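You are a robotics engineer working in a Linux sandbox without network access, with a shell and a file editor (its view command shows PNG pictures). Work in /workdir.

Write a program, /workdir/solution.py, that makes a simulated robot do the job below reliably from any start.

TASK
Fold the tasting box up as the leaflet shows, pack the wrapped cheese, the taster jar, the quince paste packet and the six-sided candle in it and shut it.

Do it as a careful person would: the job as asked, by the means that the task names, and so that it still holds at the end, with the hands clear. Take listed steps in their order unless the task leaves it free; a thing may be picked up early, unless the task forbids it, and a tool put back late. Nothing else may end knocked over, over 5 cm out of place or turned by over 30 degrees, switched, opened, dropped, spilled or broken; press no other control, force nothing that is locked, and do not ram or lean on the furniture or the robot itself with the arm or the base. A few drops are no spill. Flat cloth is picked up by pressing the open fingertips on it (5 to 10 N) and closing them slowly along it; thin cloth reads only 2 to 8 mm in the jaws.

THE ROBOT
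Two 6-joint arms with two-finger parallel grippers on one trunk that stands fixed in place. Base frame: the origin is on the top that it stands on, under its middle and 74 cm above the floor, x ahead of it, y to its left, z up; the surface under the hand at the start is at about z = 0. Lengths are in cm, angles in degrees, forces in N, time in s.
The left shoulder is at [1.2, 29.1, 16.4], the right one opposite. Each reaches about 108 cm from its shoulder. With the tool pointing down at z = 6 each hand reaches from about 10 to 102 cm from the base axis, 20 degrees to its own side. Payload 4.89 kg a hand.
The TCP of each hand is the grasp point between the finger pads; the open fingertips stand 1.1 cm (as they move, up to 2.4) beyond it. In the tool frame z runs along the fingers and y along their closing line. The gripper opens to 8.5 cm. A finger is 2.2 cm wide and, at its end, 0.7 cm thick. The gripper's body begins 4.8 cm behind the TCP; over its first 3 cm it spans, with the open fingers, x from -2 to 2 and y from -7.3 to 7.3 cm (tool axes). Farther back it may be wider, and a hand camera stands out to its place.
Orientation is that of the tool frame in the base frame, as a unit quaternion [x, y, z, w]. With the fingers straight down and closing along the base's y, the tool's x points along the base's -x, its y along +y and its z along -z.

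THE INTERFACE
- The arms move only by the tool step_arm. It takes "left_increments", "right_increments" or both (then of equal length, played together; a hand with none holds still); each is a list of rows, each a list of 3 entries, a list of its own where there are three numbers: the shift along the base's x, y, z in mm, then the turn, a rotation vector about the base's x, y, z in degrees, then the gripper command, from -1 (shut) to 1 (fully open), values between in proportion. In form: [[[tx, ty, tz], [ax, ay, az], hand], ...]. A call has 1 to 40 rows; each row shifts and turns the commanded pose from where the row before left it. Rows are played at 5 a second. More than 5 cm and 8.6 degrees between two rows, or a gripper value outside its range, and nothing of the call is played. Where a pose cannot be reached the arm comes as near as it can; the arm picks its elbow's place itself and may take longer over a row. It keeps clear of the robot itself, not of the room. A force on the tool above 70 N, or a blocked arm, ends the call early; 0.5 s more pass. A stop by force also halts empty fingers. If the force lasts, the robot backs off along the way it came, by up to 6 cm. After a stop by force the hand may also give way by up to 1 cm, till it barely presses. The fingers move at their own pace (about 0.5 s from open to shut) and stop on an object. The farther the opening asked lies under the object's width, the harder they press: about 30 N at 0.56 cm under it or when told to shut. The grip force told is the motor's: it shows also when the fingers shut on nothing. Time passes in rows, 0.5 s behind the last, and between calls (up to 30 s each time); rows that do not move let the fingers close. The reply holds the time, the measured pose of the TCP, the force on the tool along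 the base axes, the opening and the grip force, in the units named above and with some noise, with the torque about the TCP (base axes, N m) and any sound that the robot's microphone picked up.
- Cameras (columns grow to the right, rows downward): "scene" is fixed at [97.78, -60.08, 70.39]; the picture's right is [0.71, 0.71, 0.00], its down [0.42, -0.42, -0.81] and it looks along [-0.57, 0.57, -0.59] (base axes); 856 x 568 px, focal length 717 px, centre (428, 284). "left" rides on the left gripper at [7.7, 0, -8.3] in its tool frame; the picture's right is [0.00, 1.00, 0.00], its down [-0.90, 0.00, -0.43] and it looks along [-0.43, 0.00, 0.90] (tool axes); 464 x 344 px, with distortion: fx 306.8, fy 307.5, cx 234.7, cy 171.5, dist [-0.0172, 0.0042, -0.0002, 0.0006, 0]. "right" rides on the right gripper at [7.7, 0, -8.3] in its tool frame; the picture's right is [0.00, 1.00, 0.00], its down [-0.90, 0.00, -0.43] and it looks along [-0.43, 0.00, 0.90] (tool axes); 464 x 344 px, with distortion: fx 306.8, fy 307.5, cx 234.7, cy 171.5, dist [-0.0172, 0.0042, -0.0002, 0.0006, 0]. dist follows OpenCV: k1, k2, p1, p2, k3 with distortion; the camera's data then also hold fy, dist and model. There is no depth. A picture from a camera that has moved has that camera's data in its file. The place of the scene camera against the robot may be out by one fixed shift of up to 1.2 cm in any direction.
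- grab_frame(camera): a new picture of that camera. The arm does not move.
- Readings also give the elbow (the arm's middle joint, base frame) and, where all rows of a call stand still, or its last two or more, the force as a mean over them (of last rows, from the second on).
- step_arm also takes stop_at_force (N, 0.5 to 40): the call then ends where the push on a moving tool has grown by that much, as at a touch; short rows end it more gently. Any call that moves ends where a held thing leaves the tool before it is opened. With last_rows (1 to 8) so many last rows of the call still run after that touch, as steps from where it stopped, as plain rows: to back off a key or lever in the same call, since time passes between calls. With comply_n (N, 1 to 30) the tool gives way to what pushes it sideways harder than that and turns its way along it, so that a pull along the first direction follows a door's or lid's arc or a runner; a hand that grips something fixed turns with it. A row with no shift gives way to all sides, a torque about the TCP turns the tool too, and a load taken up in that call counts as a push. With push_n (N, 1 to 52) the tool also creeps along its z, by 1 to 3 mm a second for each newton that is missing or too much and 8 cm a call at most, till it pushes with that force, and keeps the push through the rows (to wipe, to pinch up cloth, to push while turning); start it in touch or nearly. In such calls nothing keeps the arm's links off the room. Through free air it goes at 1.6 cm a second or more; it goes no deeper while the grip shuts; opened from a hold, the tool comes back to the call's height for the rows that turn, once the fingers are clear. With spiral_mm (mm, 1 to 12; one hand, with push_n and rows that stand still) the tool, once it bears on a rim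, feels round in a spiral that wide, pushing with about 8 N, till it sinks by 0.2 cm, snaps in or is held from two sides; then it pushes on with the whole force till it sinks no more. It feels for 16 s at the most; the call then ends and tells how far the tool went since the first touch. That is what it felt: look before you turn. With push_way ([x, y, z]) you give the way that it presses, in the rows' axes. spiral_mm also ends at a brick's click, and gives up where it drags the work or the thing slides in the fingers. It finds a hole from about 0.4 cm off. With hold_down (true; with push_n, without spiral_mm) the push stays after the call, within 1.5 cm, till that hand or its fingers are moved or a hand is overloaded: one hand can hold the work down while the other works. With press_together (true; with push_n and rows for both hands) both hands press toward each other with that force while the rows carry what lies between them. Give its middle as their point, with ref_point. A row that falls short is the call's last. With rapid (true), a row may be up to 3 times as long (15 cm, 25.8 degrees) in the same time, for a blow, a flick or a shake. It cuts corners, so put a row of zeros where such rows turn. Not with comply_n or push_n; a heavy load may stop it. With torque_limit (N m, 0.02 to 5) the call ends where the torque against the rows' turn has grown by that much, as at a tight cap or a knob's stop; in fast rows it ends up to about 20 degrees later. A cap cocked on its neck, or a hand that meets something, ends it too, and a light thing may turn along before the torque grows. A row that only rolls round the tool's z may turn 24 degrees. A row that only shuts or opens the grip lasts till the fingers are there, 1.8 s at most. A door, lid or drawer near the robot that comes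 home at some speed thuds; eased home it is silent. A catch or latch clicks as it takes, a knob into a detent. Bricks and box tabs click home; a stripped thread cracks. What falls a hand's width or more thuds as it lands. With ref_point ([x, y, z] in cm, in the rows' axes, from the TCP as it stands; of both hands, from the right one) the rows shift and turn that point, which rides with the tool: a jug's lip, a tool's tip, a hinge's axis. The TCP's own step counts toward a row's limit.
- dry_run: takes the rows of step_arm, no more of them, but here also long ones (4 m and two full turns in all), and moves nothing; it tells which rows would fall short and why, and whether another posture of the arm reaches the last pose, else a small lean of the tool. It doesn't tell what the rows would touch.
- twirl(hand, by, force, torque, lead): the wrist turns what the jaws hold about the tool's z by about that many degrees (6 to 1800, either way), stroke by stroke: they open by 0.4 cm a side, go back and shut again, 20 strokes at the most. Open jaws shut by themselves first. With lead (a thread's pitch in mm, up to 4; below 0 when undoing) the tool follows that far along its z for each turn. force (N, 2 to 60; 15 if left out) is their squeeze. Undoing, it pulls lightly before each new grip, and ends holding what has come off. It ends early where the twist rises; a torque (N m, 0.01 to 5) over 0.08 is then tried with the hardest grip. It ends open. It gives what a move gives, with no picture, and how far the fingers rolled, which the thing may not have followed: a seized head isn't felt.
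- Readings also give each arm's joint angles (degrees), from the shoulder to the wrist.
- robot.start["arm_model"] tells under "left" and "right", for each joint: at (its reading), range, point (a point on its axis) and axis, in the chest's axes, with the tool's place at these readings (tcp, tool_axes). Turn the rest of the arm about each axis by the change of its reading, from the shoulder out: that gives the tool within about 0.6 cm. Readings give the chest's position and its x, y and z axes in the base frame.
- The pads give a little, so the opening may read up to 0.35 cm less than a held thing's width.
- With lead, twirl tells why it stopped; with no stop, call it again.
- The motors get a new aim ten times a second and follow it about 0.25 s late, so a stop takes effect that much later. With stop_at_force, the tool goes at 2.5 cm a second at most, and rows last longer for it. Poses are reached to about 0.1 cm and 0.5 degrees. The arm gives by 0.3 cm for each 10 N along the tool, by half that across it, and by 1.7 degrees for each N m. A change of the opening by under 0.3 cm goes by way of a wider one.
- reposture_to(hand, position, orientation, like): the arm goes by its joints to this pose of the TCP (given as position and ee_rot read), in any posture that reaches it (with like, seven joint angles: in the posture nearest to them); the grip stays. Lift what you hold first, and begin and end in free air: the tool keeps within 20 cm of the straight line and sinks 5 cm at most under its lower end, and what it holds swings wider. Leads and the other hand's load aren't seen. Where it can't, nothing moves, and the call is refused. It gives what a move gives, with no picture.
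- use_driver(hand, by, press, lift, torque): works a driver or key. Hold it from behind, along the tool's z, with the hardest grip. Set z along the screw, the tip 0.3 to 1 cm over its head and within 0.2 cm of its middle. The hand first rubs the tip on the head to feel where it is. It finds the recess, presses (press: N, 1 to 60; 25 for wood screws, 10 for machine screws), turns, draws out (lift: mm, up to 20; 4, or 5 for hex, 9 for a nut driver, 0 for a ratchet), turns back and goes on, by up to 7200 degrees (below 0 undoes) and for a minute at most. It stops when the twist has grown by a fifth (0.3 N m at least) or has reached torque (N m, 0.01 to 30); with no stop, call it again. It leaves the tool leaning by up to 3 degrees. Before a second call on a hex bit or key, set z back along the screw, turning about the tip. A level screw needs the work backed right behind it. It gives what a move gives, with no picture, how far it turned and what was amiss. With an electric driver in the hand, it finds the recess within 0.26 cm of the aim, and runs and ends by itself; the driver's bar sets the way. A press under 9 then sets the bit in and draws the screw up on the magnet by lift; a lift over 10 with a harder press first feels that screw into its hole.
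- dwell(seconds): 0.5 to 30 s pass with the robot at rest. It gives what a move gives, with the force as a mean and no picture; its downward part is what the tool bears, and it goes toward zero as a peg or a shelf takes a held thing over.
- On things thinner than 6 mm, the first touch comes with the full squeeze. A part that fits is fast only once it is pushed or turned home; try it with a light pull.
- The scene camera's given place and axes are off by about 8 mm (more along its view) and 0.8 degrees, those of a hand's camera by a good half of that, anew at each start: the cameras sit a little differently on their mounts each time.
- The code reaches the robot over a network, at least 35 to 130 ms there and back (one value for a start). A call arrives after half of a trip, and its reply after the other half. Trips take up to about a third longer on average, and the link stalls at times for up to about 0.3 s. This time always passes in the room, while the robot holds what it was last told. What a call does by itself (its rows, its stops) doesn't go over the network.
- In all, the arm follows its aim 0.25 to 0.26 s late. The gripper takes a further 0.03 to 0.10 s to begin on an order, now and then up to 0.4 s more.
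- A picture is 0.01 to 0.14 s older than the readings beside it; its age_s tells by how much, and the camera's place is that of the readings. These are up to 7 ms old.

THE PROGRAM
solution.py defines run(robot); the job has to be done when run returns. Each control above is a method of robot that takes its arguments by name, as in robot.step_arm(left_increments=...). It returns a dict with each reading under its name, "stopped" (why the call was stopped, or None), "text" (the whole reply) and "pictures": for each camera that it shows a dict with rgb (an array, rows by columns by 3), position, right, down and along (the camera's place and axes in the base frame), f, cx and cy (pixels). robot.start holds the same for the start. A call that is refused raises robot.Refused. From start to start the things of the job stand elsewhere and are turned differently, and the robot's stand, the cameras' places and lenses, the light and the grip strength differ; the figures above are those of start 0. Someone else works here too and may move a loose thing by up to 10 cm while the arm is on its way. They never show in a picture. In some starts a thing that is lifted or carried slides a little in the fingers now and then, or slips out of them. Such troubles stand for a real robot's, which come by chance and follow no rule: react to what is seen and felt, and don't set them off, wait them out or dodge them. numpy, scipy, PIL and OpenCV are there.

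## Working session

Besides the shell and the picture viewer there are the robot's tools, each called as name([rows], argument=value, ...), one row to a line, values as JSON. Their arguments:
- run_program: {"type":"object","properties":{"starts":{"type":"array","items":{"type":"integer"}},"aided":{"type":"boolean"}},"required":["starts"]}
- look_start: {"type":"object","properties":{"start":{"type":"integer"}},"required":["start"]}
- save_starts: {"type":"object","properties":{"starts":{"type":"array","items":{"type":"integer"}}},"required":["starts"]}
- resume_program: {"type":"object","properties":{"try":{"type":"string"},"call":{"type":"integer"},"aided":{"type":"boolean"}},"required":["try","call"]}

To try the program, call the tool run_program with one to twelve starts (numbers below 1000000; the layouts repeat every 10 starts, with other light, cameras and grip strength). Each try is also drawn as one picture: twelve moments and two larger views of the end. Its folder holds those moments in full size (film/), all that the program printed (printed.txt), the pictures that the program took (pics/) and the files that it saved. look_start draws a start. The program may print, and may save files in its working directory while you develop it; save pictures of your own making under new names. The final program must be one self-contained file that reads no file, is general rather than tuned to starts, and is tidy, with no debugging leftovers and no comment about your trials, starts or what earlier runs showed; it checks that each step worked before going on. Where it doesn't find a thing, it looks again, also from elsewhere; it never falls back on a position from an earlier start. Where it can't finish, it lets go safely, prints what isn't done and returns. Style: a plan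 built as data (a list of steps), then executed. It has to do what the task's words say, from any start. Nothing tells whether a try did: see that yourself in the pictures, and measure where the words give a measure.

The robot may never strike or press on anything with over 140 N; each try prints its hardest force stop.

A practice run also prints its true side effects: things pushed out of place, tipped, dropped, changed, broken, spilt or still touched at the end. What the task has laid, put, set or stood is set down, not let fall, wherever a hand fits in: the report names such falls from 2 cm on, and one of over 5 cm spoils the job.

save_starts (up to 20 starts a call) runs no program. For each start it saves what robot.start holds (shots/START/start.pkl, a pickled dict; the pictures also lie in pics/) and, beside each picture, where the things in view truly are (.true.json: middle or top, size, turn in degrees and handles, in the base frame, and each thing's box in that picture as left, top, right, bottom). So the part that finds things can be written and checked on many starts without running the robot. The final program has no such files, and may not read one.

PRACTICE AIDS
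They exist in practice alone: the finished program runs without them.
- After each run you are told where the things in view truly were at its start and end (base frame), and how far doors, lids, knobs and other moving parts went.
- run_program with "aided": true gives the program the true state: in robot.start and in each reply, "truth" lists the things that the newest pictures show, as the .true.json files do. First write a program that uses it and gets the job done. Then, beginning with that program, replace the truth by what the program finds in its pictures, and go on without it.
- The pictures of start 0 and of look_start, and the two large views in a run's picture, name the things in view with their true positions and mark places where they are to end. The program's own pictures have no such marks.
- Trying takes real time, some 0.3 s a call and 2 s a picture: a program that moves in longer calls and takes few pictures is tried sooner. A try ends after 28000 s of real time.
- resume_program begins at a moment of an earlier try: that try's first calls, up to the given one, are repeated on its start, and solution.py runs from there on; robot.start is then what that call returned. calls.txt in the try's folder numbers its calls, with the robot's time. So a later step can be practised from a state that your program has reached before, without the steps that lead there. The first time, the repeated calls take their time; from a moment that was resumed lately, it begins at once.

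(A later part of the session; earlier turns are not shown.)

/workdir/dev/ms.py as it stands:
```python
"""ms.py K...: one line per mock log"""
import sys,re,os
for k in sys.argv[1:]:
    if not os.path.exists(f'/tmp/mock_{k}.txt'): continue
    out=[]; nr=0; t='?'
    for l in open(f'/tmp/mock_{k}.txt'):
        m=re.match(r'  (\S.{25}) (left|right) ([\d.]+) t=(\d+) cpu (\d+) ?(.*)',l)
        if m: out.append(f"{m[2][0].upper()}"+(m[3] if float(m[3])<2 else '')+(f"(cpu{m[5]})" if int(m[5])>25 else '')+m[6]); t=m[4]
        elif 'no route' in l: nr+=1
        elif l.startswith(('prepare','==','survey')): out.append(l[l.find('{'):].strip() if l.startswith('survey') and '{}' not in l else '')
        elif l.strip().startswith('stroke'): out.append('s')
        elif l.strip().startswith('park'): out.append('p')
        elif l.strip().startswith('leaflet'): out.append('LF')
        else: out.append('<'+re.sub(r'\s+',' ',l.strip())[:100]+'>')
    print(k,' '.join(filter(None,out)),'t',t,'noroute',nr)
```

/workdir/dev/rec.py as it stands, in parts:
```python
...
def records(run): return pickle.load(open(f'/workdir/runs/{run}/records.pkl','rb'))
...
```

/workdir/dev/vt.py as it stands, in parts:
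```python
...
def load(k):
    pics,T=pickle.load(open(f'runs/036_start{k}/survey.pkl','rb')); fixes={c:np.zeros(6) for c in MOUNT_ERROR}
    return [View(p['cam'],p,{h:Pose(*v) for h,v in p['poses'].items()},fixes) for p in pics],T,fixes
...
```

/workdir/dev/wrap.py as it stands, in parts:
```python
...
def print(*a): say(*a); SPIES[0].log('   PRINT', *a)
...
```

```bash
cd /workdir
cat dev/lg.sh; for s in 22 26 27; do echo "#### $s"; sed -n '/^== 5/,$p' runs/054_start$s/log.txt | grep -v "travel<" | head -48 | cut -c1-210; done
```

```text
#!/bin/bash
# lg.sh RUN fromstep [tostep]: log without the travel lines
awk -v a="$2" -v b="${3:-$2}" '/^== /{s=$2} (s>=a && s<=b)' /workdir/runs/$1/log.txt | sed 's/STOP stopped in row \([0-9]*\).*as much as was asked.*/TOUCH\1/; s/ base 0 cpu.*//; s/-0\([,)]\)/0\1/g' | grep -v -E "${X:-^[0-9]+ [0-9]+s travel.*\| *$}" | cut -c1-${W:-190}
#### 22
== 5 roll the inner wall over and click its tabs home at call 182
   CHOICE left 1 4.0 cpu 0
   SEE#28 True err (0.00,0.05,0.04)  base 0 cpu 0.2
188 354s hold_down<start R2 tip(-0.03,2.99,1.75) w0.01 F(0,-0,-0) |   
189 356s touch<hold_down R13 tip(0.06,3.02,0.85) w0.01 F(1,1,1) |  STOP stopped in row 7 (right hand): the force on the tool changed by as much as was asked; the commanded pose now l 
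190 358s press<hold_down R6 tip(0.06,2.98,0.79) w0.01 F(-1,-1,49) | at=(33.5,1.7,30.9)  
   SEE#29 True err (-0.03,0.04,-0.11)  base 0 cpu 0.2
194 367s work L40 tip(2.50,-7.69,3.88) w4.57 F(0,-0,4) rF(-1,-1,47) | fw=91 wt=90 iw=14 rs=89 rfe=94 ls=89 lfe=94  
195 369s work L11 tip(2.50,-8.74,2.36) w2.25 F(-1,1,6) rF(-1,-2,48) | fw=89 wt=97 iw=59 rs=90 rfe=90 ls=90 lfe=90  
196 371s draw_in<work L4 tip(2.53,-8.93,2.40) w1.90 F(-1,3,8) rF(-1,-1,47) | wt=91 iw=72  
197 372s draw_in<work L4 tip(2.53,-8.97,2.41) w1.85 F(1,9,2) rF(-1,-2,48) | wt=88 iw=76  
198 373s draw_in<work L4 tip(2.51,-9.01,2.40) w1.78 F(1,8,-3) rF(-1,-2,47) | wt=87 iw=78  
199 375s draw_in<work L4 tip(2.52,-9.36,2.62) w0.89 F(5,-2,-10) rF(-1,-1,48) | fw=90 wt=71 iw=109  
200 377s draw_in<work L4 tip(2.53,-9.34,2.63) w0.89 F(5,-1,-15) rF(-1,-1,48) | at=(33.5,1.7,30.7)  
201 378s draw_in<work L4 tip(2.51,-9.36,2.78) w0.95 F(-0,1,3) rF(-1,-1,48) | wt=78 iw=102  
202 380s back_off<let_go R5 tip(-0.21,3.02,5.70) w0.01 F(0,0,0) | wt=80 iw=100 at=(33.4,1.6,30.8)  
204 388s work R2 tip(-5.97,-9.39,7.10) w0.01 F(-0,-0,1) |   
205 390s touch<work R10 tip(-5.97,-9.29,5.96) w0.01 F(0,-1,1) | at=(33.4,1.7,30.9) STOP stopped in row 8 (right hand): the force on the tool changed by as much as was asked; the commanded pose now l 
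206 392s press<work R6 tip(-5.96,-9.28,5.91) w0.01 F(-2,-1,14) | wt=81  
207 393s press<work R6 tip(-5.96,-9.28,5.82) w0.01 F(-5,-0,27) | wt=90 iw=90  
208 395s press<work R6 tip(-5.95,-9.27,5.77) w0.01 F(-9,-0,43) | wt=95 iw=86 bw=-1  
209 396s back_off<work R4 tip(-6.01,-9.24,8.17) w0.01 F(0,0,0) | bw=0  
210 398s draw_in<work L4 tip(2.54,-9.33,2.67) w0.95 F(0,-3,11) | wt=94 at=(33.4,1.8,30.7)  
211 399s draw_in<work L4 tip(2.55,-9.36,2.68) w0.95 F(-2,1,9) | at=(33.5,1.7,30.6)  
212 400s draw_in<work L4 tip(2.48,-9.39,2.21) w0.95 F(0,-0,-1) | wt=93 iw=87 at=(33.4,1.7,30.9)  
213 401s work R2 tip(-5.99,-9.37,7.10) w0.01 F(0,-0,1) | at=(33.5,1.7,30.7)  
214 404s touch<work R10 tip(-6.02,-9.42,5.87) w0.01 F(-1,-0,0) | at=(33.4,1.7,30.9) STOP stopped in row 9 (right hand): the force on the tool changed by as much as was asked; the commanded pose now l 
215 405s press<work R6 tip(-6.02,-9.39,5.82) w0.01 F(-3,-1,14) | at=(33.5,1.7,30.9)  
216 407s press<work R6 tip(-6.04,-9.39,5.80) w0.01 F(-6,-1,27) |   
217 409s press<work R6 tip(-6.02,-9.39,5.79) w0.01 F(-9,-1,42) | at=(33.5,1.7,30.7)  
218 410s back_off<work R4 tip(-6.05,-9.46,8.12) w0.01 F(0,-1,-0) |   
219 412s draw_in<work L4 tip(2.49,-9.38,2.20) w0.95 F(1,0,3) | at=(33.4,1.9,30.7)  
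220 413s draw_in<work L4 tip(2.50,-9.38,2.38) w0.95 F(0,1,-0) | at=(33.5,1.7,30.7)  
221 414s draw_in<work L4 tip(2.47,-9.35,2.13) w0.95 F(0,0,-0) | wt=92 iw=88 at=(33.5,1.7,30.9)  
222 415s work R2 tip(-6.02,-9.20,7.15) w0.01 F(0,0,-1) |   
223 418s touch<work R10 tip(-6.03,-9.24,5.89) w0.01 F(-0,-1,0) | at=(33.5,1.7,30.7) STOP stopped in row 8 (right hand): the force on the tool changed by as much as was asked; the commanded pose now l 
224 419s press<work R6 tip(-6.03,-9.21,5.82) w0.01 F(-4,-0,14) |   
225 421s press<work R6 tip(-6.02,-9.21,5.80) w0.01 F(-6,-1,26) | at=(33.5,1.7,30.6)  
226 423s press<work R6 tip(-6.01,-9.19,5.77) w0.01 F(-7,-2,42) | wt=94 iw=86 at=(33.5,1.7,30.5)  
227 424s back_off<work R4 tip(-6.21,-9.24,8.22) w0.01 F(-0,1,1) |   
228 425s work L3 tip(2.52,-9.31,2.21) w4.04 F(-0,-0,0) | wt=93  
229 427s work L4 tip(2.59,-9.25,9.14) w4.04 F(-0,-0,-0) |   
   PRINT roll the inner wall over and click its tabs home: the tabs did not click
   RETREAT
230 428s retreat<retreat L2 tip(2.57,-9.26,9.13) w4.04 F(1,-1,1) |   
231 429s back_off<retreat L4 tip(2.43,-8.98,15.20) w4.04 F(0,-0,0) |   
232 430s retreat<retreat R2 tip(-6.18,-9.20,8.22) w0.01 F(-1,-0,1) |   
233 431s back_off<retreat R4 tip(-7.64,-9.31,14.05) w0.01 F(-0,-0,0) |   
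#### 26
== 5 roll the inner wall over and click its tabs home at call 178
   CHOICE right -1 0.7 cpu 0
   SEE#28 True err (0.03,0.00,-0.25) rs:91/86 base 0 cpu 0.2
184 335s hold_down<start L4 tip(0.25,3.07,1.65) w0.01 F(1,0,-0) |   
185 337s touch<hold_down L13 tip(0.27,3.13,0.54) w0.01 F(0,1,1) |  STOP stopped in row 7 (left hand): the force on the tool changed by as much as was asked; the commanded pose now li 
186 339s press<hold_down L6 tip(0.27,3.14,0.41) w0.01 F(-3,2,47) |   
   SEE#29 True err (0.02,0.04,-0.27) rs:91/86 base 0 cpu 0.2
190 348s work lF(-2,2,48) R40 tip(-2.50,-7.60,4.11) w4.80 F(-0,-2,6) | fw=91 wt=80 iw=21 rs=88 rfe=96 ls=88 lfe=96 at=(32.6,6.8,5.0)  
191 351s work lF(-2,2,48) R12 tip(-2.52,-8.67,2.43) w2.35 F(-2,-3,8) | fw=90 wt=98 iw=57 rs=90 rfe=91 ls=90 lfe=91  
192 352s draw_in<work lF(-2,2,47) R4 tip(-2.52,-8.87,2.38) w1.96 F(-1,0,10) | fw=89 wt=95 iw=66 rfe=90 lfe=90  
193 353s draw_in<work lF(-3,2,47) R4 tip(-2.49,-8.92,2.40) w1.92 F(2,11,-1) | wt=91 iw=71 at=(32.6,6.7,4.9)  
194 355s draw_in<work lF(-2,0,47) R4 tip(-2.51,-9.00,2.47) w1.73 F(3,9,-1) | wt=84 iw=82 at=(32.6,6.7,5.0)  
195 357s draw_in<work lF(-2,-1,47) R4 tip(-2.53,-9.35,2.66) w0.93 F(3,3,-7) | fw=90 wt=71 iw=109  
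196 358s draw_in<work lF(-3,0,48) R4 tip(-2.53,-9.35,2.67) w0.93 F(1,1,-10) |   
197 359s draw_in<work lF(-2,-0,47) R4 tip(-2.49,-9.35,2.65) w0.98 F(1,-1,2) | wt=76 iw=104  
198 361s back_off<let_go L5 tip(-0.19,3.33,5.85) w0.01 F(-1,-1,0) | wt=78 iw=102 at=(32.5,6.7,4.9)  
201 368s work L2 tip(7.54,-9.29,7.20) w0.01 F(0,-0,-0) |   
202 370s touch<work L10 tip(7.74,-9.30,5.86) w0.01 F(1,-0,2) | wt=80 iw=100 STOP stopped in row 9 (left hand): the force on the tool changed by as much as was asked; the commanded pose now li click, click
203 372s press<work L6 tip(7.91,-9.36,5.67) w0.01 F(1,1,15) | wt=84 iw=96 at=(32.5,6.7,4.6) tilt=1  
204 373s press<work L6 tip(8.21,-9.32,5.38) w0.01 F(4,2,26) rF(3,-0,5) | wt=95 iw=86 at=(32.6,6.7,4.3) tilt=5  
205 374s press<work L6 tip(8.31,-9.20,5.38) w0.01 F(1,0,2) | wt=94 at=(32.4,6.6,5.2) tilt=6 STOP stopped in row 2 (left hand): the force on the tool passed its limit at 70 N (the readings are from after the  
   PRINT roll the inner wall over and click its tabs home: stopped in row 2 (left hand): the force on the tool passed its limit at 70 N (the readings are from after the stop); the commanded pose is now the meas
   RETREAT
206 375s retreat<retreat L2 tip(8.28,-9.22,5.39) w0.01 F(0,-1,0) | at=(32.4,6.6,5.3)  
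207 376s back_off<retreat L4 tip(9.24,-8.27,11.02) w0.01 F(0,0,0) |   
208 378s retreat<retreat R2 tip(-2.29,-9.39,2.80) w1.01 F(0,-0,1) |   
209 379s back_off<retreat R4 tip(-2.20,-9.21,8.71) w1.04 F(-0,0,-1) | wt=93 bw=-3 at=(32.3,6.3,4.7) tilt=7  
   SEE#30 False err (0.24,0.52,0.14)  base 0 cpu 0.4
   SEE#31 False err (13.96,0.56,16.59) rbe:-40/-5 base 0 cpu 0.5
   PRINT roll the inner wall over and click its tabs home: stopped in row 32 (right hand): the force on the tool passed its limit at 71 N (the readings are from after the stop); the commanded pose is now the me
   RETREAT
220 398s retreat<retreat R2 tip(-3.34,-7.65,26.93) w3.81 F(-0,-1,1) | wt=87 bw=-19 rw=1 rbe=-72 at=(17.4,2.8,-17.4) tilt=4  thud
221 399s back_off<retreat R5 tip(-3.40,-7.77,32.93) w3.81 F(0,-1,-1) |   
   SEE#32 True err (-0.05,0.19,-0.06) rs:87/91 rbe:-40/-72 ls:86/90 fw:84/90 base 0 cpu 0.4
   SEE#33 True err (0.14,0.07,-0.33) rbe:-40/-72 ls:85/90 fw:85/90 base 0 cpu 0.2
233 418s drag<stroke R6 tip(9.41,5.04,3.51) w2.40 F(-0,0,0) |   
234 419s drag<stroke R5 tip(9.15,5.02,3.49) w0.28 F(-1,-0,1) | at=(17.7,2.7,-17.3)  
235 426s drag<stroke R29 tip(9.15,5.08,3.46) w0.28 F(0,-1,0) | bw=-18 at=(29.7,2.7,12.3)  
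236 427s drag<stroke R3 tip(9.14,5.07,3.48) w2.39 F(-0,0,-0) | at=(29.7,2.7,12.5)  
237 429s back_off<let_go R5 tip(9.19,4.98,10.34) w2.39 F(1,-0,1) |   
   SEE#34 True err (0.25,0.04,0.34) rbe:-40/-72 ls:84/90 base 0 cpu 0.2
   THING#35 cheese True err (0.00,0.00,0.00)
244 437s carry<park R5 tip(-2.71,-25.34,7.42) w7.20 F(1,-0,-0) |   
245 440s carry<park R13 tip(-2.56,-25.37,1.42) w7.20 F(-0,1,0) |   
246 442s carry<park R5 tip(-2.55,-25.38,0.97) w5.16 F(0,-1,2) |   
247 443s carry<park R4 tip(-2.79,-25.33,9.01) w5.16 F(1,-0,-1) | cheese=(32.3,-22.5,9.4,180.0)  
249 448s set_down<carry R13 tip(-17.40,-11.33,2.59) w5.16 F(0,-0,-1) | cheese=(15.0,-12.1,3.0,-150.0)  
250 451s touch<set_down R13 tip(-17.39,-11.32,0.99) w5.16 F(-0,-0,1) | cheese=(15.0,-12.1,1.4,-150.0) STOP stopped in row 11 (right hand): the force on the tool changed by as much as was asked; the commanded po
#### 27
== 5 roll the inner wall over and click its tabs home at call 217
   CHOICE right -1 3.1 cpu 0
   SEE#32 True err (-0.09,0.09,-0.10)  base 0 cpu 0.2
224 434s hold_down<start L4 tip(-0.22,3.24,1.92) w0.00 F(-1,-1,0) |   
225 437s touch<hold_down L13 tip(-0.20,3.27,0.52) w0.00 F(0,0,0) |  STOP stopped in row 9 (left hand): the force on the tool changed by as much as was asked; the commanded pose now li 
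226 438s press<hold_down L6 tip(-0.22,3.27,0.43) w0.00 F(-3,2,48) |   
   SEE#33 True err (-0.07,0.10,-0.18)  base 0 cpu 0.2
230 448s work lF(-3,2,47) R40 tip(-2.59,-7.51,4.40) w5.07 F(-0,-1,4) | fw=91 wt=81 iw=13 rs=88 rfe=96 ls=88 lfe=96  
231 452s work lF(-2,2,48) R13 tip(-2.49,-8.63,2.22) w2.38 F(1,-3,4) | fw=89 wt=97 iw=58 rs=90 rfe=90 ls=90 lfe=90 at=(29.2,2.1,9.3)  
232 453s draw_in<work lF(-2,2,48) R4 tip(-2.49,-8.85,2.25) w2.00 F(1,1,7) | wt=93 iw=68  
233 454s draw_in<work lF(-3,1,46) R4 tip(-2.50,-8.96,2.30) w1.81 F(3,10,-2) | wt=85 iw=80  
234 456s draw_in<work lF(-2,1,47) R4 tip(-2.51,-9.36,2.47) w0.92 F(5,-1,-5) | fw=90 wt=71 iw=109 at=(29.1,2.1,9.3)  
235 458s draw_in<work lF(-4,1,48) R4 tip(-2.51,-9.35,2.47) w0.92 F(4,-3,-11) |   
236 460s draw_in<work lF(-3,1,47) R4 tip(-2.52,-9.36,2.47) w0.98 F(-1,-1,-0) | wt=78 iw=102  
237 461s back_off<let_go L5 tip(-0.53,3.53,2.24) w0.00 F(0,0,0) | wt=79 iw=100 at=(29.1,2.1,9.2) STOP stopped in row 3 (right hand): the held thing left the tool; the commanded pose is now the measured one 
238 462s back_off<let_go L4 tip(-0.35,3.20,7.45) w0.00 F(-0,0,0) | iw=101  
241 468s work L2 tip(7.44,-9.25,7.06) w0.00 F(-0,-0,1) |   
242 470s touch<work L10 tip(7.33,-9.20,5.97) w0.00 F(-1,0,1) |  STOP stopped in row 9 (left hand): the force on the tool changed by as much as was asked; the commanded pose now li 
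243 472s press<work L6 tip(7.34,-9.19,5.91) w0.00 F(-3,3,14) | wt=80 iw=100 bw=-1 at=(29.2,2.1,9.0)  
244 474s press<work L6 tip(7.39,-9.20,5.88) w0.00 F(-3,3,24) | wt=81 iw=99 at=(29.2,2.2,8.6) tilt=1  click, click
245 476s press<work L6 tip(7.41,-9.22,5.83) w0.00 F(-7,7,41) | wt=86 iw=94 bw=-2 at=(29.3,2.2,8.4) tilt=2  
246 477s back_off<work L4 tip(7.26,-8.98,8.22) w0.00 F(-0,0,0) | bw=0 at=(29.3,2.1,8.7) tilt=0  
247 478s work R3 tip(-2.52,-9.30,2.15) w4.10 F(1,-0,-1) | wt=85  
248 480s work R4 tip(-2.60,-9.39,9.21) w4.10 F(-1,-1,1) |   
   SEE#34 True err (-0.09,-0.08,-0.33) fw:110/90 wt:90/85 base 0 cpu 0.2
   PRINT roll the inner wall over and click its tabs home: it did not stay
   CHOICE right -1 2.7 cpu 0
   SEE#35 True err (-0.03,0.05,-0.10) fw:110/90 wt:90/85 base 0 cpu 0.1
259 490s hold_down<start L4 tip(-0.13,3.16,1.59) w0.00 F(1,0,-2) |   
260 493s touch<hold_down L13 tip(-0.09,3.16,0.54) w0.00 F(0,-0,0) |  STOP stopped in row 8 (left hand): the force on the tool changed by as much as was asked; the commanded pose now li 
261 494s press<hold_down L6 tip(-0.11,3.14,0.43) w0.00 F(-2,0,48) | at=(29.3,2.1,8.9)  
   SEE#36 True err (0.02,0.10,-0.22) fw:110/90 wt:90/85 base 0 cpu 0.1
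265 501s work lF(-3,2,48) R25 tip(-2.47,-8.72,2.04) w2.26 F(-0,1,0) |   
266 502s draw_in<work lF(-2,1,47) R4 tip(-2.39,-9.35,2.03) w0.95 F(-1,-9,4) | iw=95 at=(29.3,2.1,8.7)  
267 504s draw_in<work lF(-3,1,47) R4 tip(-2.40,-9.38,2.05) w0.95 F(-0,1,-4) |   
268 505s draw_in<work lF(-3,1,48) R4 tip(-2.36,-9.33,2.26) w0.95 F(2,2,1) | iw=96  
269 507s back_off<let_go L5 tip(-0.29,3.51,5.56) w0.00 F(-1,0,1) | at=(29.2,2.0,8.6)  
272 514s work L2 tip(7.54,-9.22,7.19) w0.00 F(1,-0,1) |   
273 516s touch<work L10 tip(7.76,-9.18,5.78) w0.00 F(0,-0,2) |  STOP stopped in row 10 (left hand): the force on the tool changed by as much as was asked; the commanded pose now l 
274 518s press<work L6 tip(7.71,-9.22,5.68) w0.00 F(-3,1,14) | at=(29.3,2.0,8.6)  
275 520s press<work L6 tip(7.79,-9.21,5.54) w0.00 F(-4,3,30) | wt=95 iw=86 bw=-1 at=(29.3,2.0,8.4) tilt=1  
276 522s press<work L6 tip(7.80,-9.27,5.53) w0.00 F(-7,4,41) | iw=85 at=(29.3,2.1,8.1)  
277 523s back_off<work L4 tip(7.74,-9.14,7.85) w0.00 F(-0,1,-0) | iw=86 bw=0 at=(29.3,2.0,8.6) tilt=0  
278 524s draw_in<work R4 tip(-2.36,-9.38,2.17) w0.97 F(1,-0,3) | at=(29.2,2.3,8.4)  
279 526s draw_in<work R4 tip(-2.36,-9.37,2.35) w0.97 F(0,1,0) | at=(29.3,2.1,8.6)  
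280 527s draw_in<work R4 tip(-2.34,-9.35,2.26) w0.97 F(-1,1,-0) | wt=94 iw=87  
281 528s work L2 tip(7.54,-9.30,7.12) w0.00 F(1,-0,0) |   
282 531s touch<work L10 tip(7.54,-9.24,5.72) w0.00 F(0,-1,1) |  STOP stopped in row 9 (left hand): the force on the tool changed by as much as was asked; the commanded pose now li 
```

```bash
cd /workdir; grep -n "click" runs/054_start2*/log.txt | grep -v "PRINT\|==" | sed 's/STOP stopped.*now li//' | cut -c1-220; python3 - <<'EOF'
import pickle,numpy as np
np.set_printoptions(precision=1,suppress=True)
for s in range(20,30):
    R=pickle.load(open(f'/workdir/runs/054_start{s}/records.pkl','rb')); st=R[-1]['state']; print(s,st['table'],st['leaflet'])
EOF
python3 dev/ms.py $(seq 10 69) | grep -v "left 0" | cut -c1-330
```

```text
runs/054_start20/log.txt:190:231 420s press<work L6 tip(-5.82,-9.06,5.73) w0.01 F(-2,11,28) rF(-0,-4,0) | wt=82 iw=98 bw=-2 at=(53.7,-11.9,21.5) tilt=1  click, click
runs/054_start21/log.txt:242:299 543s press<work L6 tip(6.15,-9.00,5.52) w0.00 F(-2,5,14) | wt=81 iw=100 bw=-1 tilt=1  click, click
runs/054_start22/log.txt:166:203 387s travel<bring R32 tip(-5.83,-9.40,8.87) w0.01 F(-0,1,0) | at=(33.4,1.7,30.8)  click, click
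runs/054_start23/log.txt:214:259 506s press<work L6 tip(-7.17,-9.24,5.76) w0.03 F(-2,2,14) | wt=80 iw=100 at=(27.0,11.3,-5.2)  click, click
runs/054_start24/log.txt:193:234 450s press<work L6 tip(7.71,-9.40,5.77) w0.00 F(-4,4,29) | wt=81 iw=100 bw=-1 at=(29.6,4.1,8.6) tilt=1  click, click
runs/054_start25/log.txt:164:201 368s touch<work L10 tip(7.43,-9.27,5.83) w0.02 F(-0,0,1) | wt=80 iw=100  click, click
runs/054_start26/log.txt:165:202 370s touch<work L10 tip(7.74,-9.30,5.86) w0.01 F(1,-0,2) | wt=80 iw=100  click, click
runs/054_start27/log.txt:203:244 474s press<work L6 tip(7.39,-9.20,5.88) w0.00 F(-3,3,24) | wt=81 iw=99 at=(29.2,2.2,8.6) tilt=1  click, click
runs/054_start28/log.txt:226:283 556s press<work R6 tip(-5.93,-9.26,5.91) w0.00 F(2,4,15) | wt=81 iw=100 bw=-1 at=(46.9,-5.3,179.9)  click, click
runs/054_start29/log.txt:170:207 396s press<work L6 tip(-5.86,-9.05,5.72) w0.00 F(-1,11,27) rF(2,-5,-1) | wt=82 iw=98 bw=-2 at=(52.3,-17.9,23.2) tilt=1  click, click
20 (array([27.8,  1.7, 89.4]), array([66.3, 35.9])) [17.3 -3.5 89. ]
21 (array([28.8,  2.7, 89.5]), array([67.7, 35.4])) [16.3 -1.8 88. ]
22 (array([ 7.3, 13. , 89.7]), array([67.7, 36.8])) [-18.8  22.6 141. ]
23 (array([-2.2,  9.8, 90. ]), array([65. , 36.5])) [-21.7  11.8  93. ]
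24 (array([ 3.8, 11.2, 90. ]), array([65.9, 34.9])) [-20.2  15.8  87. ]
25 (array([25.5,  9.1,  0.6]), array([37.7, 64.7])) [18.1 13.6 87. ]
26 (array([ 5.3, 15.5, 90. ]), array([65.2, 33.9])) [-17.7   9.3  94. ]
27 (array([ 0.5, 17.5,  0.2]), array([38.5, 67.3])) [-20.8  14.   91. ]
28 (array([27.2, 15.2,  0. ]), array([36.4, 64.9])) [ 20.3  -1.2 273. ]
29 (array([ 17.3, -15. ,  89.4]), array([70.6, 46.4])) [17.7  0.9 89. ]
25 R1.8 L R s R1.0 R R1.7 p s R1.0{'arms': -0.1} s L L R L s L R R R R LF s L(cpu66) <shut the box: there is no room for it> <shut the box: there is no room for it> <TROUBLE Stop()> <left 1 calls 346> t 959 noroute 3
53 p p s s L s R1.5 R s R1.7 R <roll the inner wall over and click its tabs home: there is no room for it> <roll the inner wall over and click its tabs home: there is no room for it> <TROUBLE Stop()> <left 13 calls 161> t 428 noroute 1
60 {'room right': -3.7} s L R p s L s R L L{'arms': -0.0} L s L1.6 L L s R L p L LF p L p L LF p L s L <shut the box: there is no room for it> <shut the box: there is no room for it> <TROUBLE Stop()> <left 1 calls 410> t 1128 noroute 1
```

```bash
cd /workdir; for s in 20 23; do echo "#### $s"; W=170 bash dev/lg.sh 054_start$s 16 17 | head -75; done
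```

```text
#### 20
== 16 fold the lid forward at call 581
   LEAFLET True (17.8,12.5,91.0)
589 1165s drag<move_leaflet L6 tip(-38.73,19.41,23.88) w8.51 F(1,1,0) |   
590 1168s drag<move_leaflet L5 tip(-38.02,19.11,22.77) w0.31 F(1,1,-1) | leaflet=(17.7,12.1,13.3,91.0)  
591 1174s drag<move_leaflet L29 tip(-34.67,3.93,22.81) w0.31 F(1,1,-2) | leaflet=(17.6,-3.5,13.3,90.0)  
592 1176s drag<move_leaflet L3 tip(-35.35,4.20,23.88) w8.50 F(0,1,1) |   
593 1177s back_off<move_leaflet L5 tip(-35.38,4.41,30.81) w8.50 F(0,-1,-1) |   
597 1183s travel<bring R23 tip(-16.73,8.36,45.00) w8.47 F(1,0,-1) | at=(47.3,-14.8,-13.0)  
   LEAFLET True (17.3,-3.5,89.0)
600 1208s travel<bring L39 tip(-9.28,-0.16,17.46) w2.46 F(1,0,0) | at=(47.3,-14.8,-12.6)  
   SEE#90 True err (0.08,0.24,0.18)  base 1 cpu 0.2
605 1212s drag<stroke L6 tip(-9.21,0.16,3.44) w2.46 F(0,1,-1) |   
606 1214s drag<stroke L5 tip(-9.11,0.15,3.43) w0.30 F(0,0,0) | bw=2 ls=90 at=(47.2,-14.8,-12.6) cheese=(50.0,-19.1,1.7,106.0) jar=(51.7,-11.7,1.9,-85.0) quince paste=(44.
607 1220s drag<stroke L29 tip(-9.19,0.13,3.41) w0.29 F(-1,0,0) | at=(43.3,-11.5,-34.7) cheese=(44.3,-16.6,1.7,84.0) jar=(48.6,-10.3,1.9,-106.0) quince paste=(42.4,-6.0,1.
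608 1221s drag<stroke L3 tip(-9.20,0.13,3.41) w2.40 F(0,-1,0) |   
609 1223s back_off<let_go L5 tip(-9.28,0.21,10.32) w2.40 F(-1,0,-1) |   
   SEE#91 True err (-0.02,0.18,0.17) 
   CHOICE left (90, 180) 2.1 cpu 83
615 1241s travel<bring L40 tip(0.00,38.04,20.37) w0.04 F(1,-1,0) | at=(43.3,-11.5,-34.8)  
   SEE#92 True err (-0.01,0.22,0.15) 
620 1244s start R6 tip(-0.14,-11.19,2.42) w0.00 F(0,0,1) | at=(43.3,-11.5,-34.7)  
621 1253s work L40 tip(-0.26,5.57,21.36) w0.04 F(0,1,0) | bw=73 lid=39 at=(43.1,-11.7,-34.5) cheese=(44.1,-16.8,1.7,84.0) jar=(48.4,-10.6,1.9,-106.0) quince paste=(42.2,-
622 1257s work L16 tip(-0.20,-3.69,14.55) w0.04 F(0,6,4) rF(0,-6,-2) | bw=88 lid=59 flap=41 jar=(48.5,-10.5,1.9,-106.0) quince paste=(42.2,-6.3,1.5,-80.0)  
623 1261s work L20 tip(-0.21,28.74,18.37) w0.04 F(0,1,0) | lid=27 flap=43 at=(43.1,-11.7,-34.4)  
624 1263s work R4 tip(-0.23,-12.92,8.44) w0.00 F(-1,0,1) |   
   SEE#93 True err (-0.03,0.16,-0.16) 
== 17 shut the box at call 629
631 1294s travel<bring L8 tip(-9.24,-0.04,17.60) w2.40 F(0,0,-1) | at=(43.1,-11.7,-34.3)  
   SEE#95 True err (0.00,0.15,-0.26) 
635 1296s travel<bring L4 tip(-9.57,0.33,10.13) w2.40 F(0,0,1) | bw=38 at=(43.1,-11.7,-34.5)  
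636 1298s drag<stroke L6 tip(-9.38,0.10,3.41) w2.40 F(0,0,-1) |   
637 1299s drag<stroke L5 tip(-9.11,0.09,3.41) w0.28 F(0,-1,1) | bw=37 at=(42.9,-11.6,-34.6) cheese=(44.0,-16.8,1.7,84.0) jar=(48.2,-10.4,1.9,-106.0) quince paste=(42.0,-6
638 1308s drag<stroke L40 tip(-9.18,0.06,3.42) w0.33 F(-1,-2,2) | lid=26 at=(52.3,7.1,-29.5) cheese=(53.9,2.0,1.7,89.0) jar=(57.5,8.7,1.9,-101.0) quince paste=(51.0,12.4,
639 1311s drag<stroke L14 tip(-9.15,0.12,3.40) w0.33 F(-1,1,-1) | bw=36 at=(55.0,12.4,-27.7) cheese=(56.7,7.4,1.7,91.0) jar=(60.1,14.3,1.9,-100.0) quince paste=(53.5,17.7
640 1312s drag<stroke L3 tip(-9.15,0.07,3.53) w2.41 F(1,0,0) | at=(55.0,12.5,-27.7) jar=(60.1,14.3,1.9,-99.0)  
641 1314s back_off<let_go L5 tip(-9.16,0.12,10.32) w2.41 F(-1,0,0) |   
   SEE#96 True err (0.05,0.23,0.17)  base 1 cpu 0.2
   CHOICE left (1, 30) 1.1 cpu 17
   PRINT shut the box: there is no way for the arms
   RETREAT
647 1322s retreat<retreat L2 tip(-9.18,0.18,20.21) w2.41 F(0,0,0) |   
648 1323s back_off<retreat L5 tip(-9.23,0.33,26.26) w2.41 F(0,0,0) |   
649 1324s retreat<retreat R2 tip(-0.03,-15.77,13.06) w0.00 F(1,0,1) |   
650 1326s back_off<retreat R5 tip(-2.49,-20.15,16.58) w0.00 F(1,0,-1) | at=(55.0,12.5,-27.5) leaflet=(17.1,-3.7,13.3,89.0)  
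651 1327s travel<let_go L5 tip(-9.07,0.25,36.56) w2.41 F(0,0,-1) | at=(55.0,12.5,-27.7)  
652 1329s travel<let_go R6 tip(-2.46,-20.18,26.53) w0.00 F(0,-1,0) | at=(55.0,12.5,-27.5)  
   SEE#97 True err (-0.01,0.22,0.16) 
   CHOICE left (1, 30) 1.1 cpu 19
656 1350s travel<bring R7 tip(-0.06,-15.60,13.09) w0.00 F(-1,1,0) | at=(55.0,12.5,-27.7)  
   PRINT shut the box: there is no way for the arms
   RETREAT
657 1351s retreat<retreat R2 tip(-0.07,-15.61,13.10) w0.00 F(0,0,0) |   
658 1352s back_off<retreat R5 tip(-2.61,-19.85,16.41) w0.00 F(0,0,0) | leaflet=(17.0,-3.8,13.3,89.0)  
   SEE#98 True err (-0.02,0.20,0.07) 
664 1380s travel<make_way R17 tip(-6.34,-42.40,23.31) w0.00 F(1,-1,-1) | at=(55.0,12.5,-28.0)  
665 1388s travel<bring L36 tip(-9.40,0.18,17.40) w2.41 F(-1,-1,0) | at=(55.0,12.5,-27.7)  
   SEE#99 True err (0.05,0.36,0.35) 
670 1391s drag<stroke L6 tip(-9.46,0.18,3.33) w2.41 F(-1,0,0) |   
671 1393s drag<stroke L5 tip(-9.12,0.23,3.34) w0.28 F(0,0,1) | at=(54.7,12.7,-27.0) cheese=(56.4,7.7,1.7,91.0) jar=(59.6,14.6,1.9,-99.0) quince paste=(53.1,18.0,1.5,-72.0
672 1400s drag<stroke L29 tip(-9.20,0.25,3.43) w0.28 F(1,-1,0) | bw=35 ls=89 at=(54.9,18.5,-27.7) cheese=(56.5,13.4,1.7,90.0) jar=(59.8,20.3,1.9,-100.0) quince paste=(53.
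673 1401s drag<stroke L3 tip(-9.20,0.24,3.44) w2.38 F(1,0,1) | quince paste=(53.4,23.8,1.5,-73.0) candle=(49.6,17.1,1.6,108.0)  
674 1402s back_off<let_go L5 tip(-9.26,0.29,10.52) w2.38 F(-1,-1,1) |   
   SEE#100 True err (0.03,0.43,0.17) 
   CHOICE left (1, 30) 1.6 cpu 20
   SEE#101 True err (0.05,0.37,-0.23) bw:39/35 lw:97/93 flap:61/43 lid:22/26 base -0 cpu 0.4
684 1420s start R2 tip(-0.22,-15.58,12.94) w0.00 F(0,1,0) |   
685 1421s work L6 tip(-0.00,27.28,7.89) w8.53 F(0,1,0) | bw=0 lid=27 flap=83 at=(52.6,13.1,-26.7) cheese=(54.3,8.1,1.7,91.0) jar=(57.5,15.1,1.9,-99.0) quince paste=(51.0,
686 1426s work L21 tip(-0.05,29.37,6.60) w8.53 F(0,0,0) | lid=24 flap=80 at=(47.7,-2.8,-20.7) cheese=(49.9,-7.6,1.7,97.0) jar=(52.4,-0.3,1.9,-93.0) quince paste=(45.6,2.3
687 1430s work R18 tip(-1.92,15.46,9.28) w0.00 F(1,1,0) | flap=79 at=(47.7,-2.9,-20.7) jar=(52.4,-0.4,1.9,-93.0)  
688 1432s work<<module> L5 tip(-0.06,29.70,6.38) w8.53 F(0,2,1) R5 tip(-1.91,15.78,8.30) w0.00 F(0,-1,0) | flap=80 at=(47.6,-3.3,-20.5) cheese=(49.9,-8.0,1.7,97.0) jar=(5
689 1433s work<<module> L5 tip(-0.02,30.05,6.16) w8.53 F(0,2,0) R5 tip(-2.00,15.98,7.34) w0.00 F(0,0,0) | lid=23 flap=81 at=(47.5,-3.8,-20.2) cheese=(49.8,-8.5,1.7,97.0) 
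690 1435s work<<module> L4 tip(0.08,30.25,6.07) w8.53 F(1,1,1) R4 tip(-1.96,16.10,6.77) w0.00 F(0,0,0) | lid=22 flap=82 at=(47.5,-4.1,-19.7) cheese=(49.7,-8.8,1.7,98.0) j
691 1436s work<<module> L3 tip(0.05,30.40,5.83) w8.53 F(1,2,2) R3 tip(-2.01,16.06,6.71) w0.00 F(1,0,0) | flap=85 at=(47.4,-4.3,-19.7) cheese=(49.7,-8.9,1.7,98.0) jar=(52.
692 1437s work R4 tip(-2.95,8.53,9.93) w0.00 F(0,0,0) | cheese=(49.7,-9.0,1.7,98.0) candle=(42.4,-6.3,1.6,117.0)  
693 1439s work L4 tip(0.11,30.56,5.55) w8.53 F(-1,2,1) | lid=21 flap=88 at=(47.4,-4.6,-19.5) cheese=(49.7,-9.2,1.7,98.0) jar=(52.0,-2.0,1.9,-92.0) quince paste=(45.1,0.6,
#### 23
== 16 fold the lid forward at call 538
   SEE#84 True err (0.28,-0.01,-0.15)  base 1 cpu 0.2
544 1049s drag<stroke L6 tip(9.33,0.01,3.37) w2.39 F(-1,0,0) |   
545 1051s drag<stroke L5 tip(9.15,0.01,3.37) w0.28 F(0,0,0) | rs=90 at=(25.7,-15.9,-3.8) cheese=(29.2,-19.6,1.7,62.0) jar=(29.6,-12.4,1.9,-123.0) quince paste=(22.2,-11.8
546 1058s drag<stroke L29 tip(9.19,0.03,3.38) w0.33 F(0,0,1) | at=(25.7,-13.0,-3.5) cheese=(29.2,-16.6,1.7,63.0) jar=(29.5,-9.4,1.9,-123.0) quince paste=(22.1,-8.9,1.5,13
547 1059s drag<stroke L3 tip(9.20,0.02,3.39) w2.42 F(0,0,0) |   
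548 1061s back_off<let_go L5 tip(9.31,0.09,10.40) w2.42 F(-1,-1,0) |   
   SEE#85 True err (0.27,-0.02,-0.05) 
   CHOICE left (55, 180) 3.0 cpu 5
   SEE#86 True err (0.13,0.02,0.19)  base -0 cpu 0.2
558 1080s start R6 tip(0.20,-11.29,2.42) w0.02 F(0,0,0) |   
559 1089s work L40 tip(0.12,5.73,21.24) w0.00 F(0,1,2) | lid=50 flap=55 at=(25.7,-13.5,-3.5) cheese=(29.2,-17.1,1.7,63.0) jar=(29.5,-9.9,1.9,-123.0) quince paste=(22.1,-9
560 1093s work L16 tip(0.14,-3.74,14.19) w0.00 F(0,0,0) | lid=58 at=(25.7,-13.4,-3.5) quince paste=(22.1,-9.3,1.5,131.0)  
561 1098s work L20 tip(0.04,28.83,18.28) w0.00 F(0,0,0) | lid=27  
562 1099s work R4 tip(0.20,-12.93,8.47) w0.02 F(0,1,0) |   
   SEE#87 True err (0.17,-0.01,0.00) 
== 17 shut the box at call 567
568 1109s travel<make_way R13 tip(-19.00,-14.42,47.53) w0.02 F(0,1,-1) | bw=39  
   SEE#89 True err (0.16,-0.04,-0.02) 
574 1119s drag<stroke L6 tip(9.55,-5.17,3.22) w2.41 F(0,0,0) |   
575 1121s drag<stroke L5 tip(9.15,-5.18,3.21) w0.31 F(0,0,2) | iw=87 at=(26.1,-13.5,-3.2) cheese=(29.5,-17.1,1.7,63.0) jar=(29.9,-9.9,1.9,-123.0) quince paste=(22.5,-9.5,
576 1127s drag<stroke L29 tip(9.15,-5.20,3.36) w0.30 F(0,0,0) | bw=38 lid=26 at=(22.1,-13.7,-63.2) cheese=(20.7,-18.5,1.8,3.0) jar=(27.1,-15.2,1.9,177.0) quince paste=(23
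577 1129s drag<stroke L3 tip(9.19,-5.19,3.37) w2.40 F(1,0,0) | at=(22.1,-13.7,-63.3) cheese=(20.7,-18.5,1.7,3.0) candle=(16.9,-12.2,1.6,-168.0)  
578 1130s back_off<let_go L5 tip(9.03,-5.27,10.36) w2.40 F(0,0,0) |   
   SEE#90 True err (0.17,-0.10,0.54)  base 1 cpu 0.3
   CHOICE left (1, 30) 1.2 cpu 3
583 1141s travel<bring R36 tip(0.33,-16.00,13.17) w0.02 F(0,1,1) | at=(22.1,-13.7,-63.4)  
   PRINT shut the box: there is no way for the arms
   RETREAT
584 1142s retreat<retreat L2 tip(9.08,-5.34,20.29) w2.40 F(0,0,1) |   
585 1144s back_off<retreat L5 tip(9.14,-5.24,26.28) w2.40 F(0,1,0) |   
586 1144s retreat<retreat R2 tip(0.32,-16.00,13.17) w0.02 F(-1,-1,0) |   
587 1146s back_off<retreat R5 tip(-2.10,-20.18,16.71) w0.02 F(0,-1,0) |   
   SEE#91 True err (0.11,-0.06,0.28) flap:50/55
   CHOICE left (1, 30) 1.4 cpu 0
592 1150s travel<bring R5 tip(0.19,-15.85,12.83) w0.02 F(1,0,0) | at=(22.1,-13.7,-63.3)  
   PRINT shut the box: there is no way for the arms
   RETREAT
593 1151s retreat<retreat R2 tip(0.19,-15.85,12.83) w0.02 F(1,0,1) |   
594 1152s back_off<retreat R4 tip(-2.31,-20.15,16.24) w0.02 F(1,0,0) | at=(22.1,-13.7,-63.4)  
595 1155s travel<let_go L7 tip(9.09,-5.20,46.52) w2.40 F(0,0,0) | at=(22.1,-13.7,-63.3)  
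   SEE#92 True err (0.12,-0.06,0.20) flap:47/55 base -0 cpu 0.2
   SEE#93 True err (0.15,0.01,0.29) lid:21/26 base -0 cpu 0.2
604 1168s drag<stroke L6 tip(9.61,-4.75,3.36) w2.40 F(0,0,0) |   
605 1170s drag<stroke L5 tip(9.16,-4.77,3.34) w0.31 F(-1,0,0) | wt=92 bw=37 at=(22.2,-14.1,-62.7) cheese=(20.9,-18.9,1.7,3.0) jar=(27.3,-15.7,1.9,178.0) quince paste=(23.
606 1176s drag<stroke L29 tip(9.13,-4.81,3.33) w0.31 F(-1,1,0) | at=(18.3,-14.0,-70.6) cheese=(16.3,-18.6,1.7,-5.0) jar=(23.1,-16.3,1.9,170.0) quince paste=(20.5,-9.1,1.5
607 1178s drag<stroke L3 tip(9.13,-4.81,3.34) w2.40 F(1,0,0) |   
608 1179s back_off<let_go L5 tip(9.18,-4.85,10.37) w2.40 F(0,0,-1) |   
   SEE#94 True err (0.13,0.02,-0.08) flap:45/55 lid:22/26 base -0 cpu 0.2
   CHOICE left (1, 30) 2.7 cpu 3
   SEE#95 True err (0.14,-0.05,0.15) flap:50/55 base -0 cpu 0.2
618 1191s start R2 tip(0.16,-15.80,12.90) w0.02 F(1,-1,0) |   
619 1192s work L6 tip(0.14,27.20,7.69) w8.52 F(0,1,1) | bw=0 lid=25 flap=87 at=(12.5,-16.5,-69.6) cheese=(10.7,-21.1,1.7,-4.0) jar=(17.4,-18.7,1.9,171.0) quince paste=(14
620 1197s work L21 tip(0.07,28.87,6.57) w8.52 F(1,1,2) | flap=88 lbe=90 at=(-1.7,-24.3,-64.7) cheese=(-3.1,-28.9,1.7,1.0) jar=(3.4,-26.0,1.9,176.0) quince paste=(0.1,-19.
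621 1202s work R18 tip(-1.39,15.30,9.25) w0.02 F(-1,0,0) | at=(-1.7,-24.3,-64.6) cheese=(-3.1,-29.0,1.7,1.0) jar=(3.3,-26.0,1.9,176.0) candle=(-6.8,-22.6,1.6,-170.0)  
622 1203s work<<module> L5 tip(0.12,29.11,6.27) w8.52 F(-1,1,1) R5 tip(-1.32,15.57,8.26) w0.02 F(0,-1,0) | lid=24 flap=90 at=(-2.0,-24.4,-64.5) cheese=(-3.4,-29.1,1.7,1.0
623 1205s work<<module> L5 tip(0.15,29.55,6.07) w8.52 F(0,1,1) R5 tip(-1.39,15.77,7.27) w0.02 F(-1,0,-1) | lid=23 at=(-2.6,-24.7,-64.4) cheese=(-3.9,-29.4,1.7,1.0) jar=(2
624 1206s work<<module> L4 tip(0.13,29.82,5.95) w8.52 F(-1,1,1) R4 tip(-1.40,15.93,6.76) w0.02 F(0,0,0) | at=(-2.9,-24.8,-64.3) cheese=(-4.2,-29.5,1.7,1.0) jar=(2.2,-26.6
625 1207s work<<module> L3 tip(0.07,29.95,5.86) w8.52 F(0,2,2) R3 tip(-1.48,15.87,6.50) w0.02 F(1,0,0) | flap=92 at=(-3.0,-24.9,-64.5) cheese=(-4.4,-29.6,1.7,1.0) jar=(2.
626 1209s work R4 tip(-2.13,8.33,9.94) w0.02 F(-1,0,0) | jar=(2.0,-26.7,1.9,176.0)  
627 1210s work L4 tip(0.11,30.55,5.52) w8.52 F(-1,1,0) | lid=21 flap=91 at=(-3.7,-25.3,-64.4) cheese=(-5.0,-29.9,1.7,1.0) jar=(1.4,-27.0,1.9,176.0) quince paste=(-2.0,-20
628 1212s work L4 tip(0.15,30.80,5.44) w8.52 F(0,2,0) | flap=92 at=(-4.1,-25.4,-64.3) cheese=(-5.3,-30.1,1.7,1.0) jar=(1.0,-27.1,1.9,176.0) quince paste=(-2.3,-20.3,1.5,7
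629 1213s work L4 tip(0.21,31.00,5.21) w8.52 F(1,1,0) | lid=20 flap=94 at=(-4.3,-25.6,-64.1) cheese=(-5.6,-30.2,1.7,1.0) jar=(0.8,-27.2,1.9,176.0) quince paste=(-2.6,-20.
630 1214s work L4 tip(0.19,31.07,5.01) w8.52 F(0,1,1) | flap=98 at=(-4.4,-25.6,-64.2) jar=(0.7,-27.3,1.9,176.0) candle=(-9.4,-23.9,1.6,-169.0)  
631 1217s work L8 tip(0.43,33.12,11.00) w8.52 F(1,1,0) | bw=4 lid=24 flap=55 at=(-4.4,-25.6,-64.1)  
   SEE#96 False err (22.81,11.56,-6.39) bw:90/4 lw:90/94 flap:88/55 lid:91/24
   SEE#97 False err (22.81,11.56,-6.39) bw:90/4 lw:90/94 flap:88/55 lid:91/24
   SEE#98 True err (15.39,7.59,0.13) bw:-65/4 lw:90/94 flap:96/55 lid:147/24 base 1 cpu 0.5
   PRINT shut the box: it did not stay
   CHOICE left (-1, 30) 2.8 cpu 0
   SEE#99 True err (13.81,7.08,1.81) bw:-60/4 flap:113/55 lid:138/24
   PRINT shut the box: the box has moved
   RETREAT
646 1248s retreat<retreat L2 tip(-0.18,38.11,19.75) w8.52 F(0,1,1) |   
647 1250s back_off<retreat L4 tip(-3.29,42.33,22.68) w8.52 F(0,0,0) |   
```

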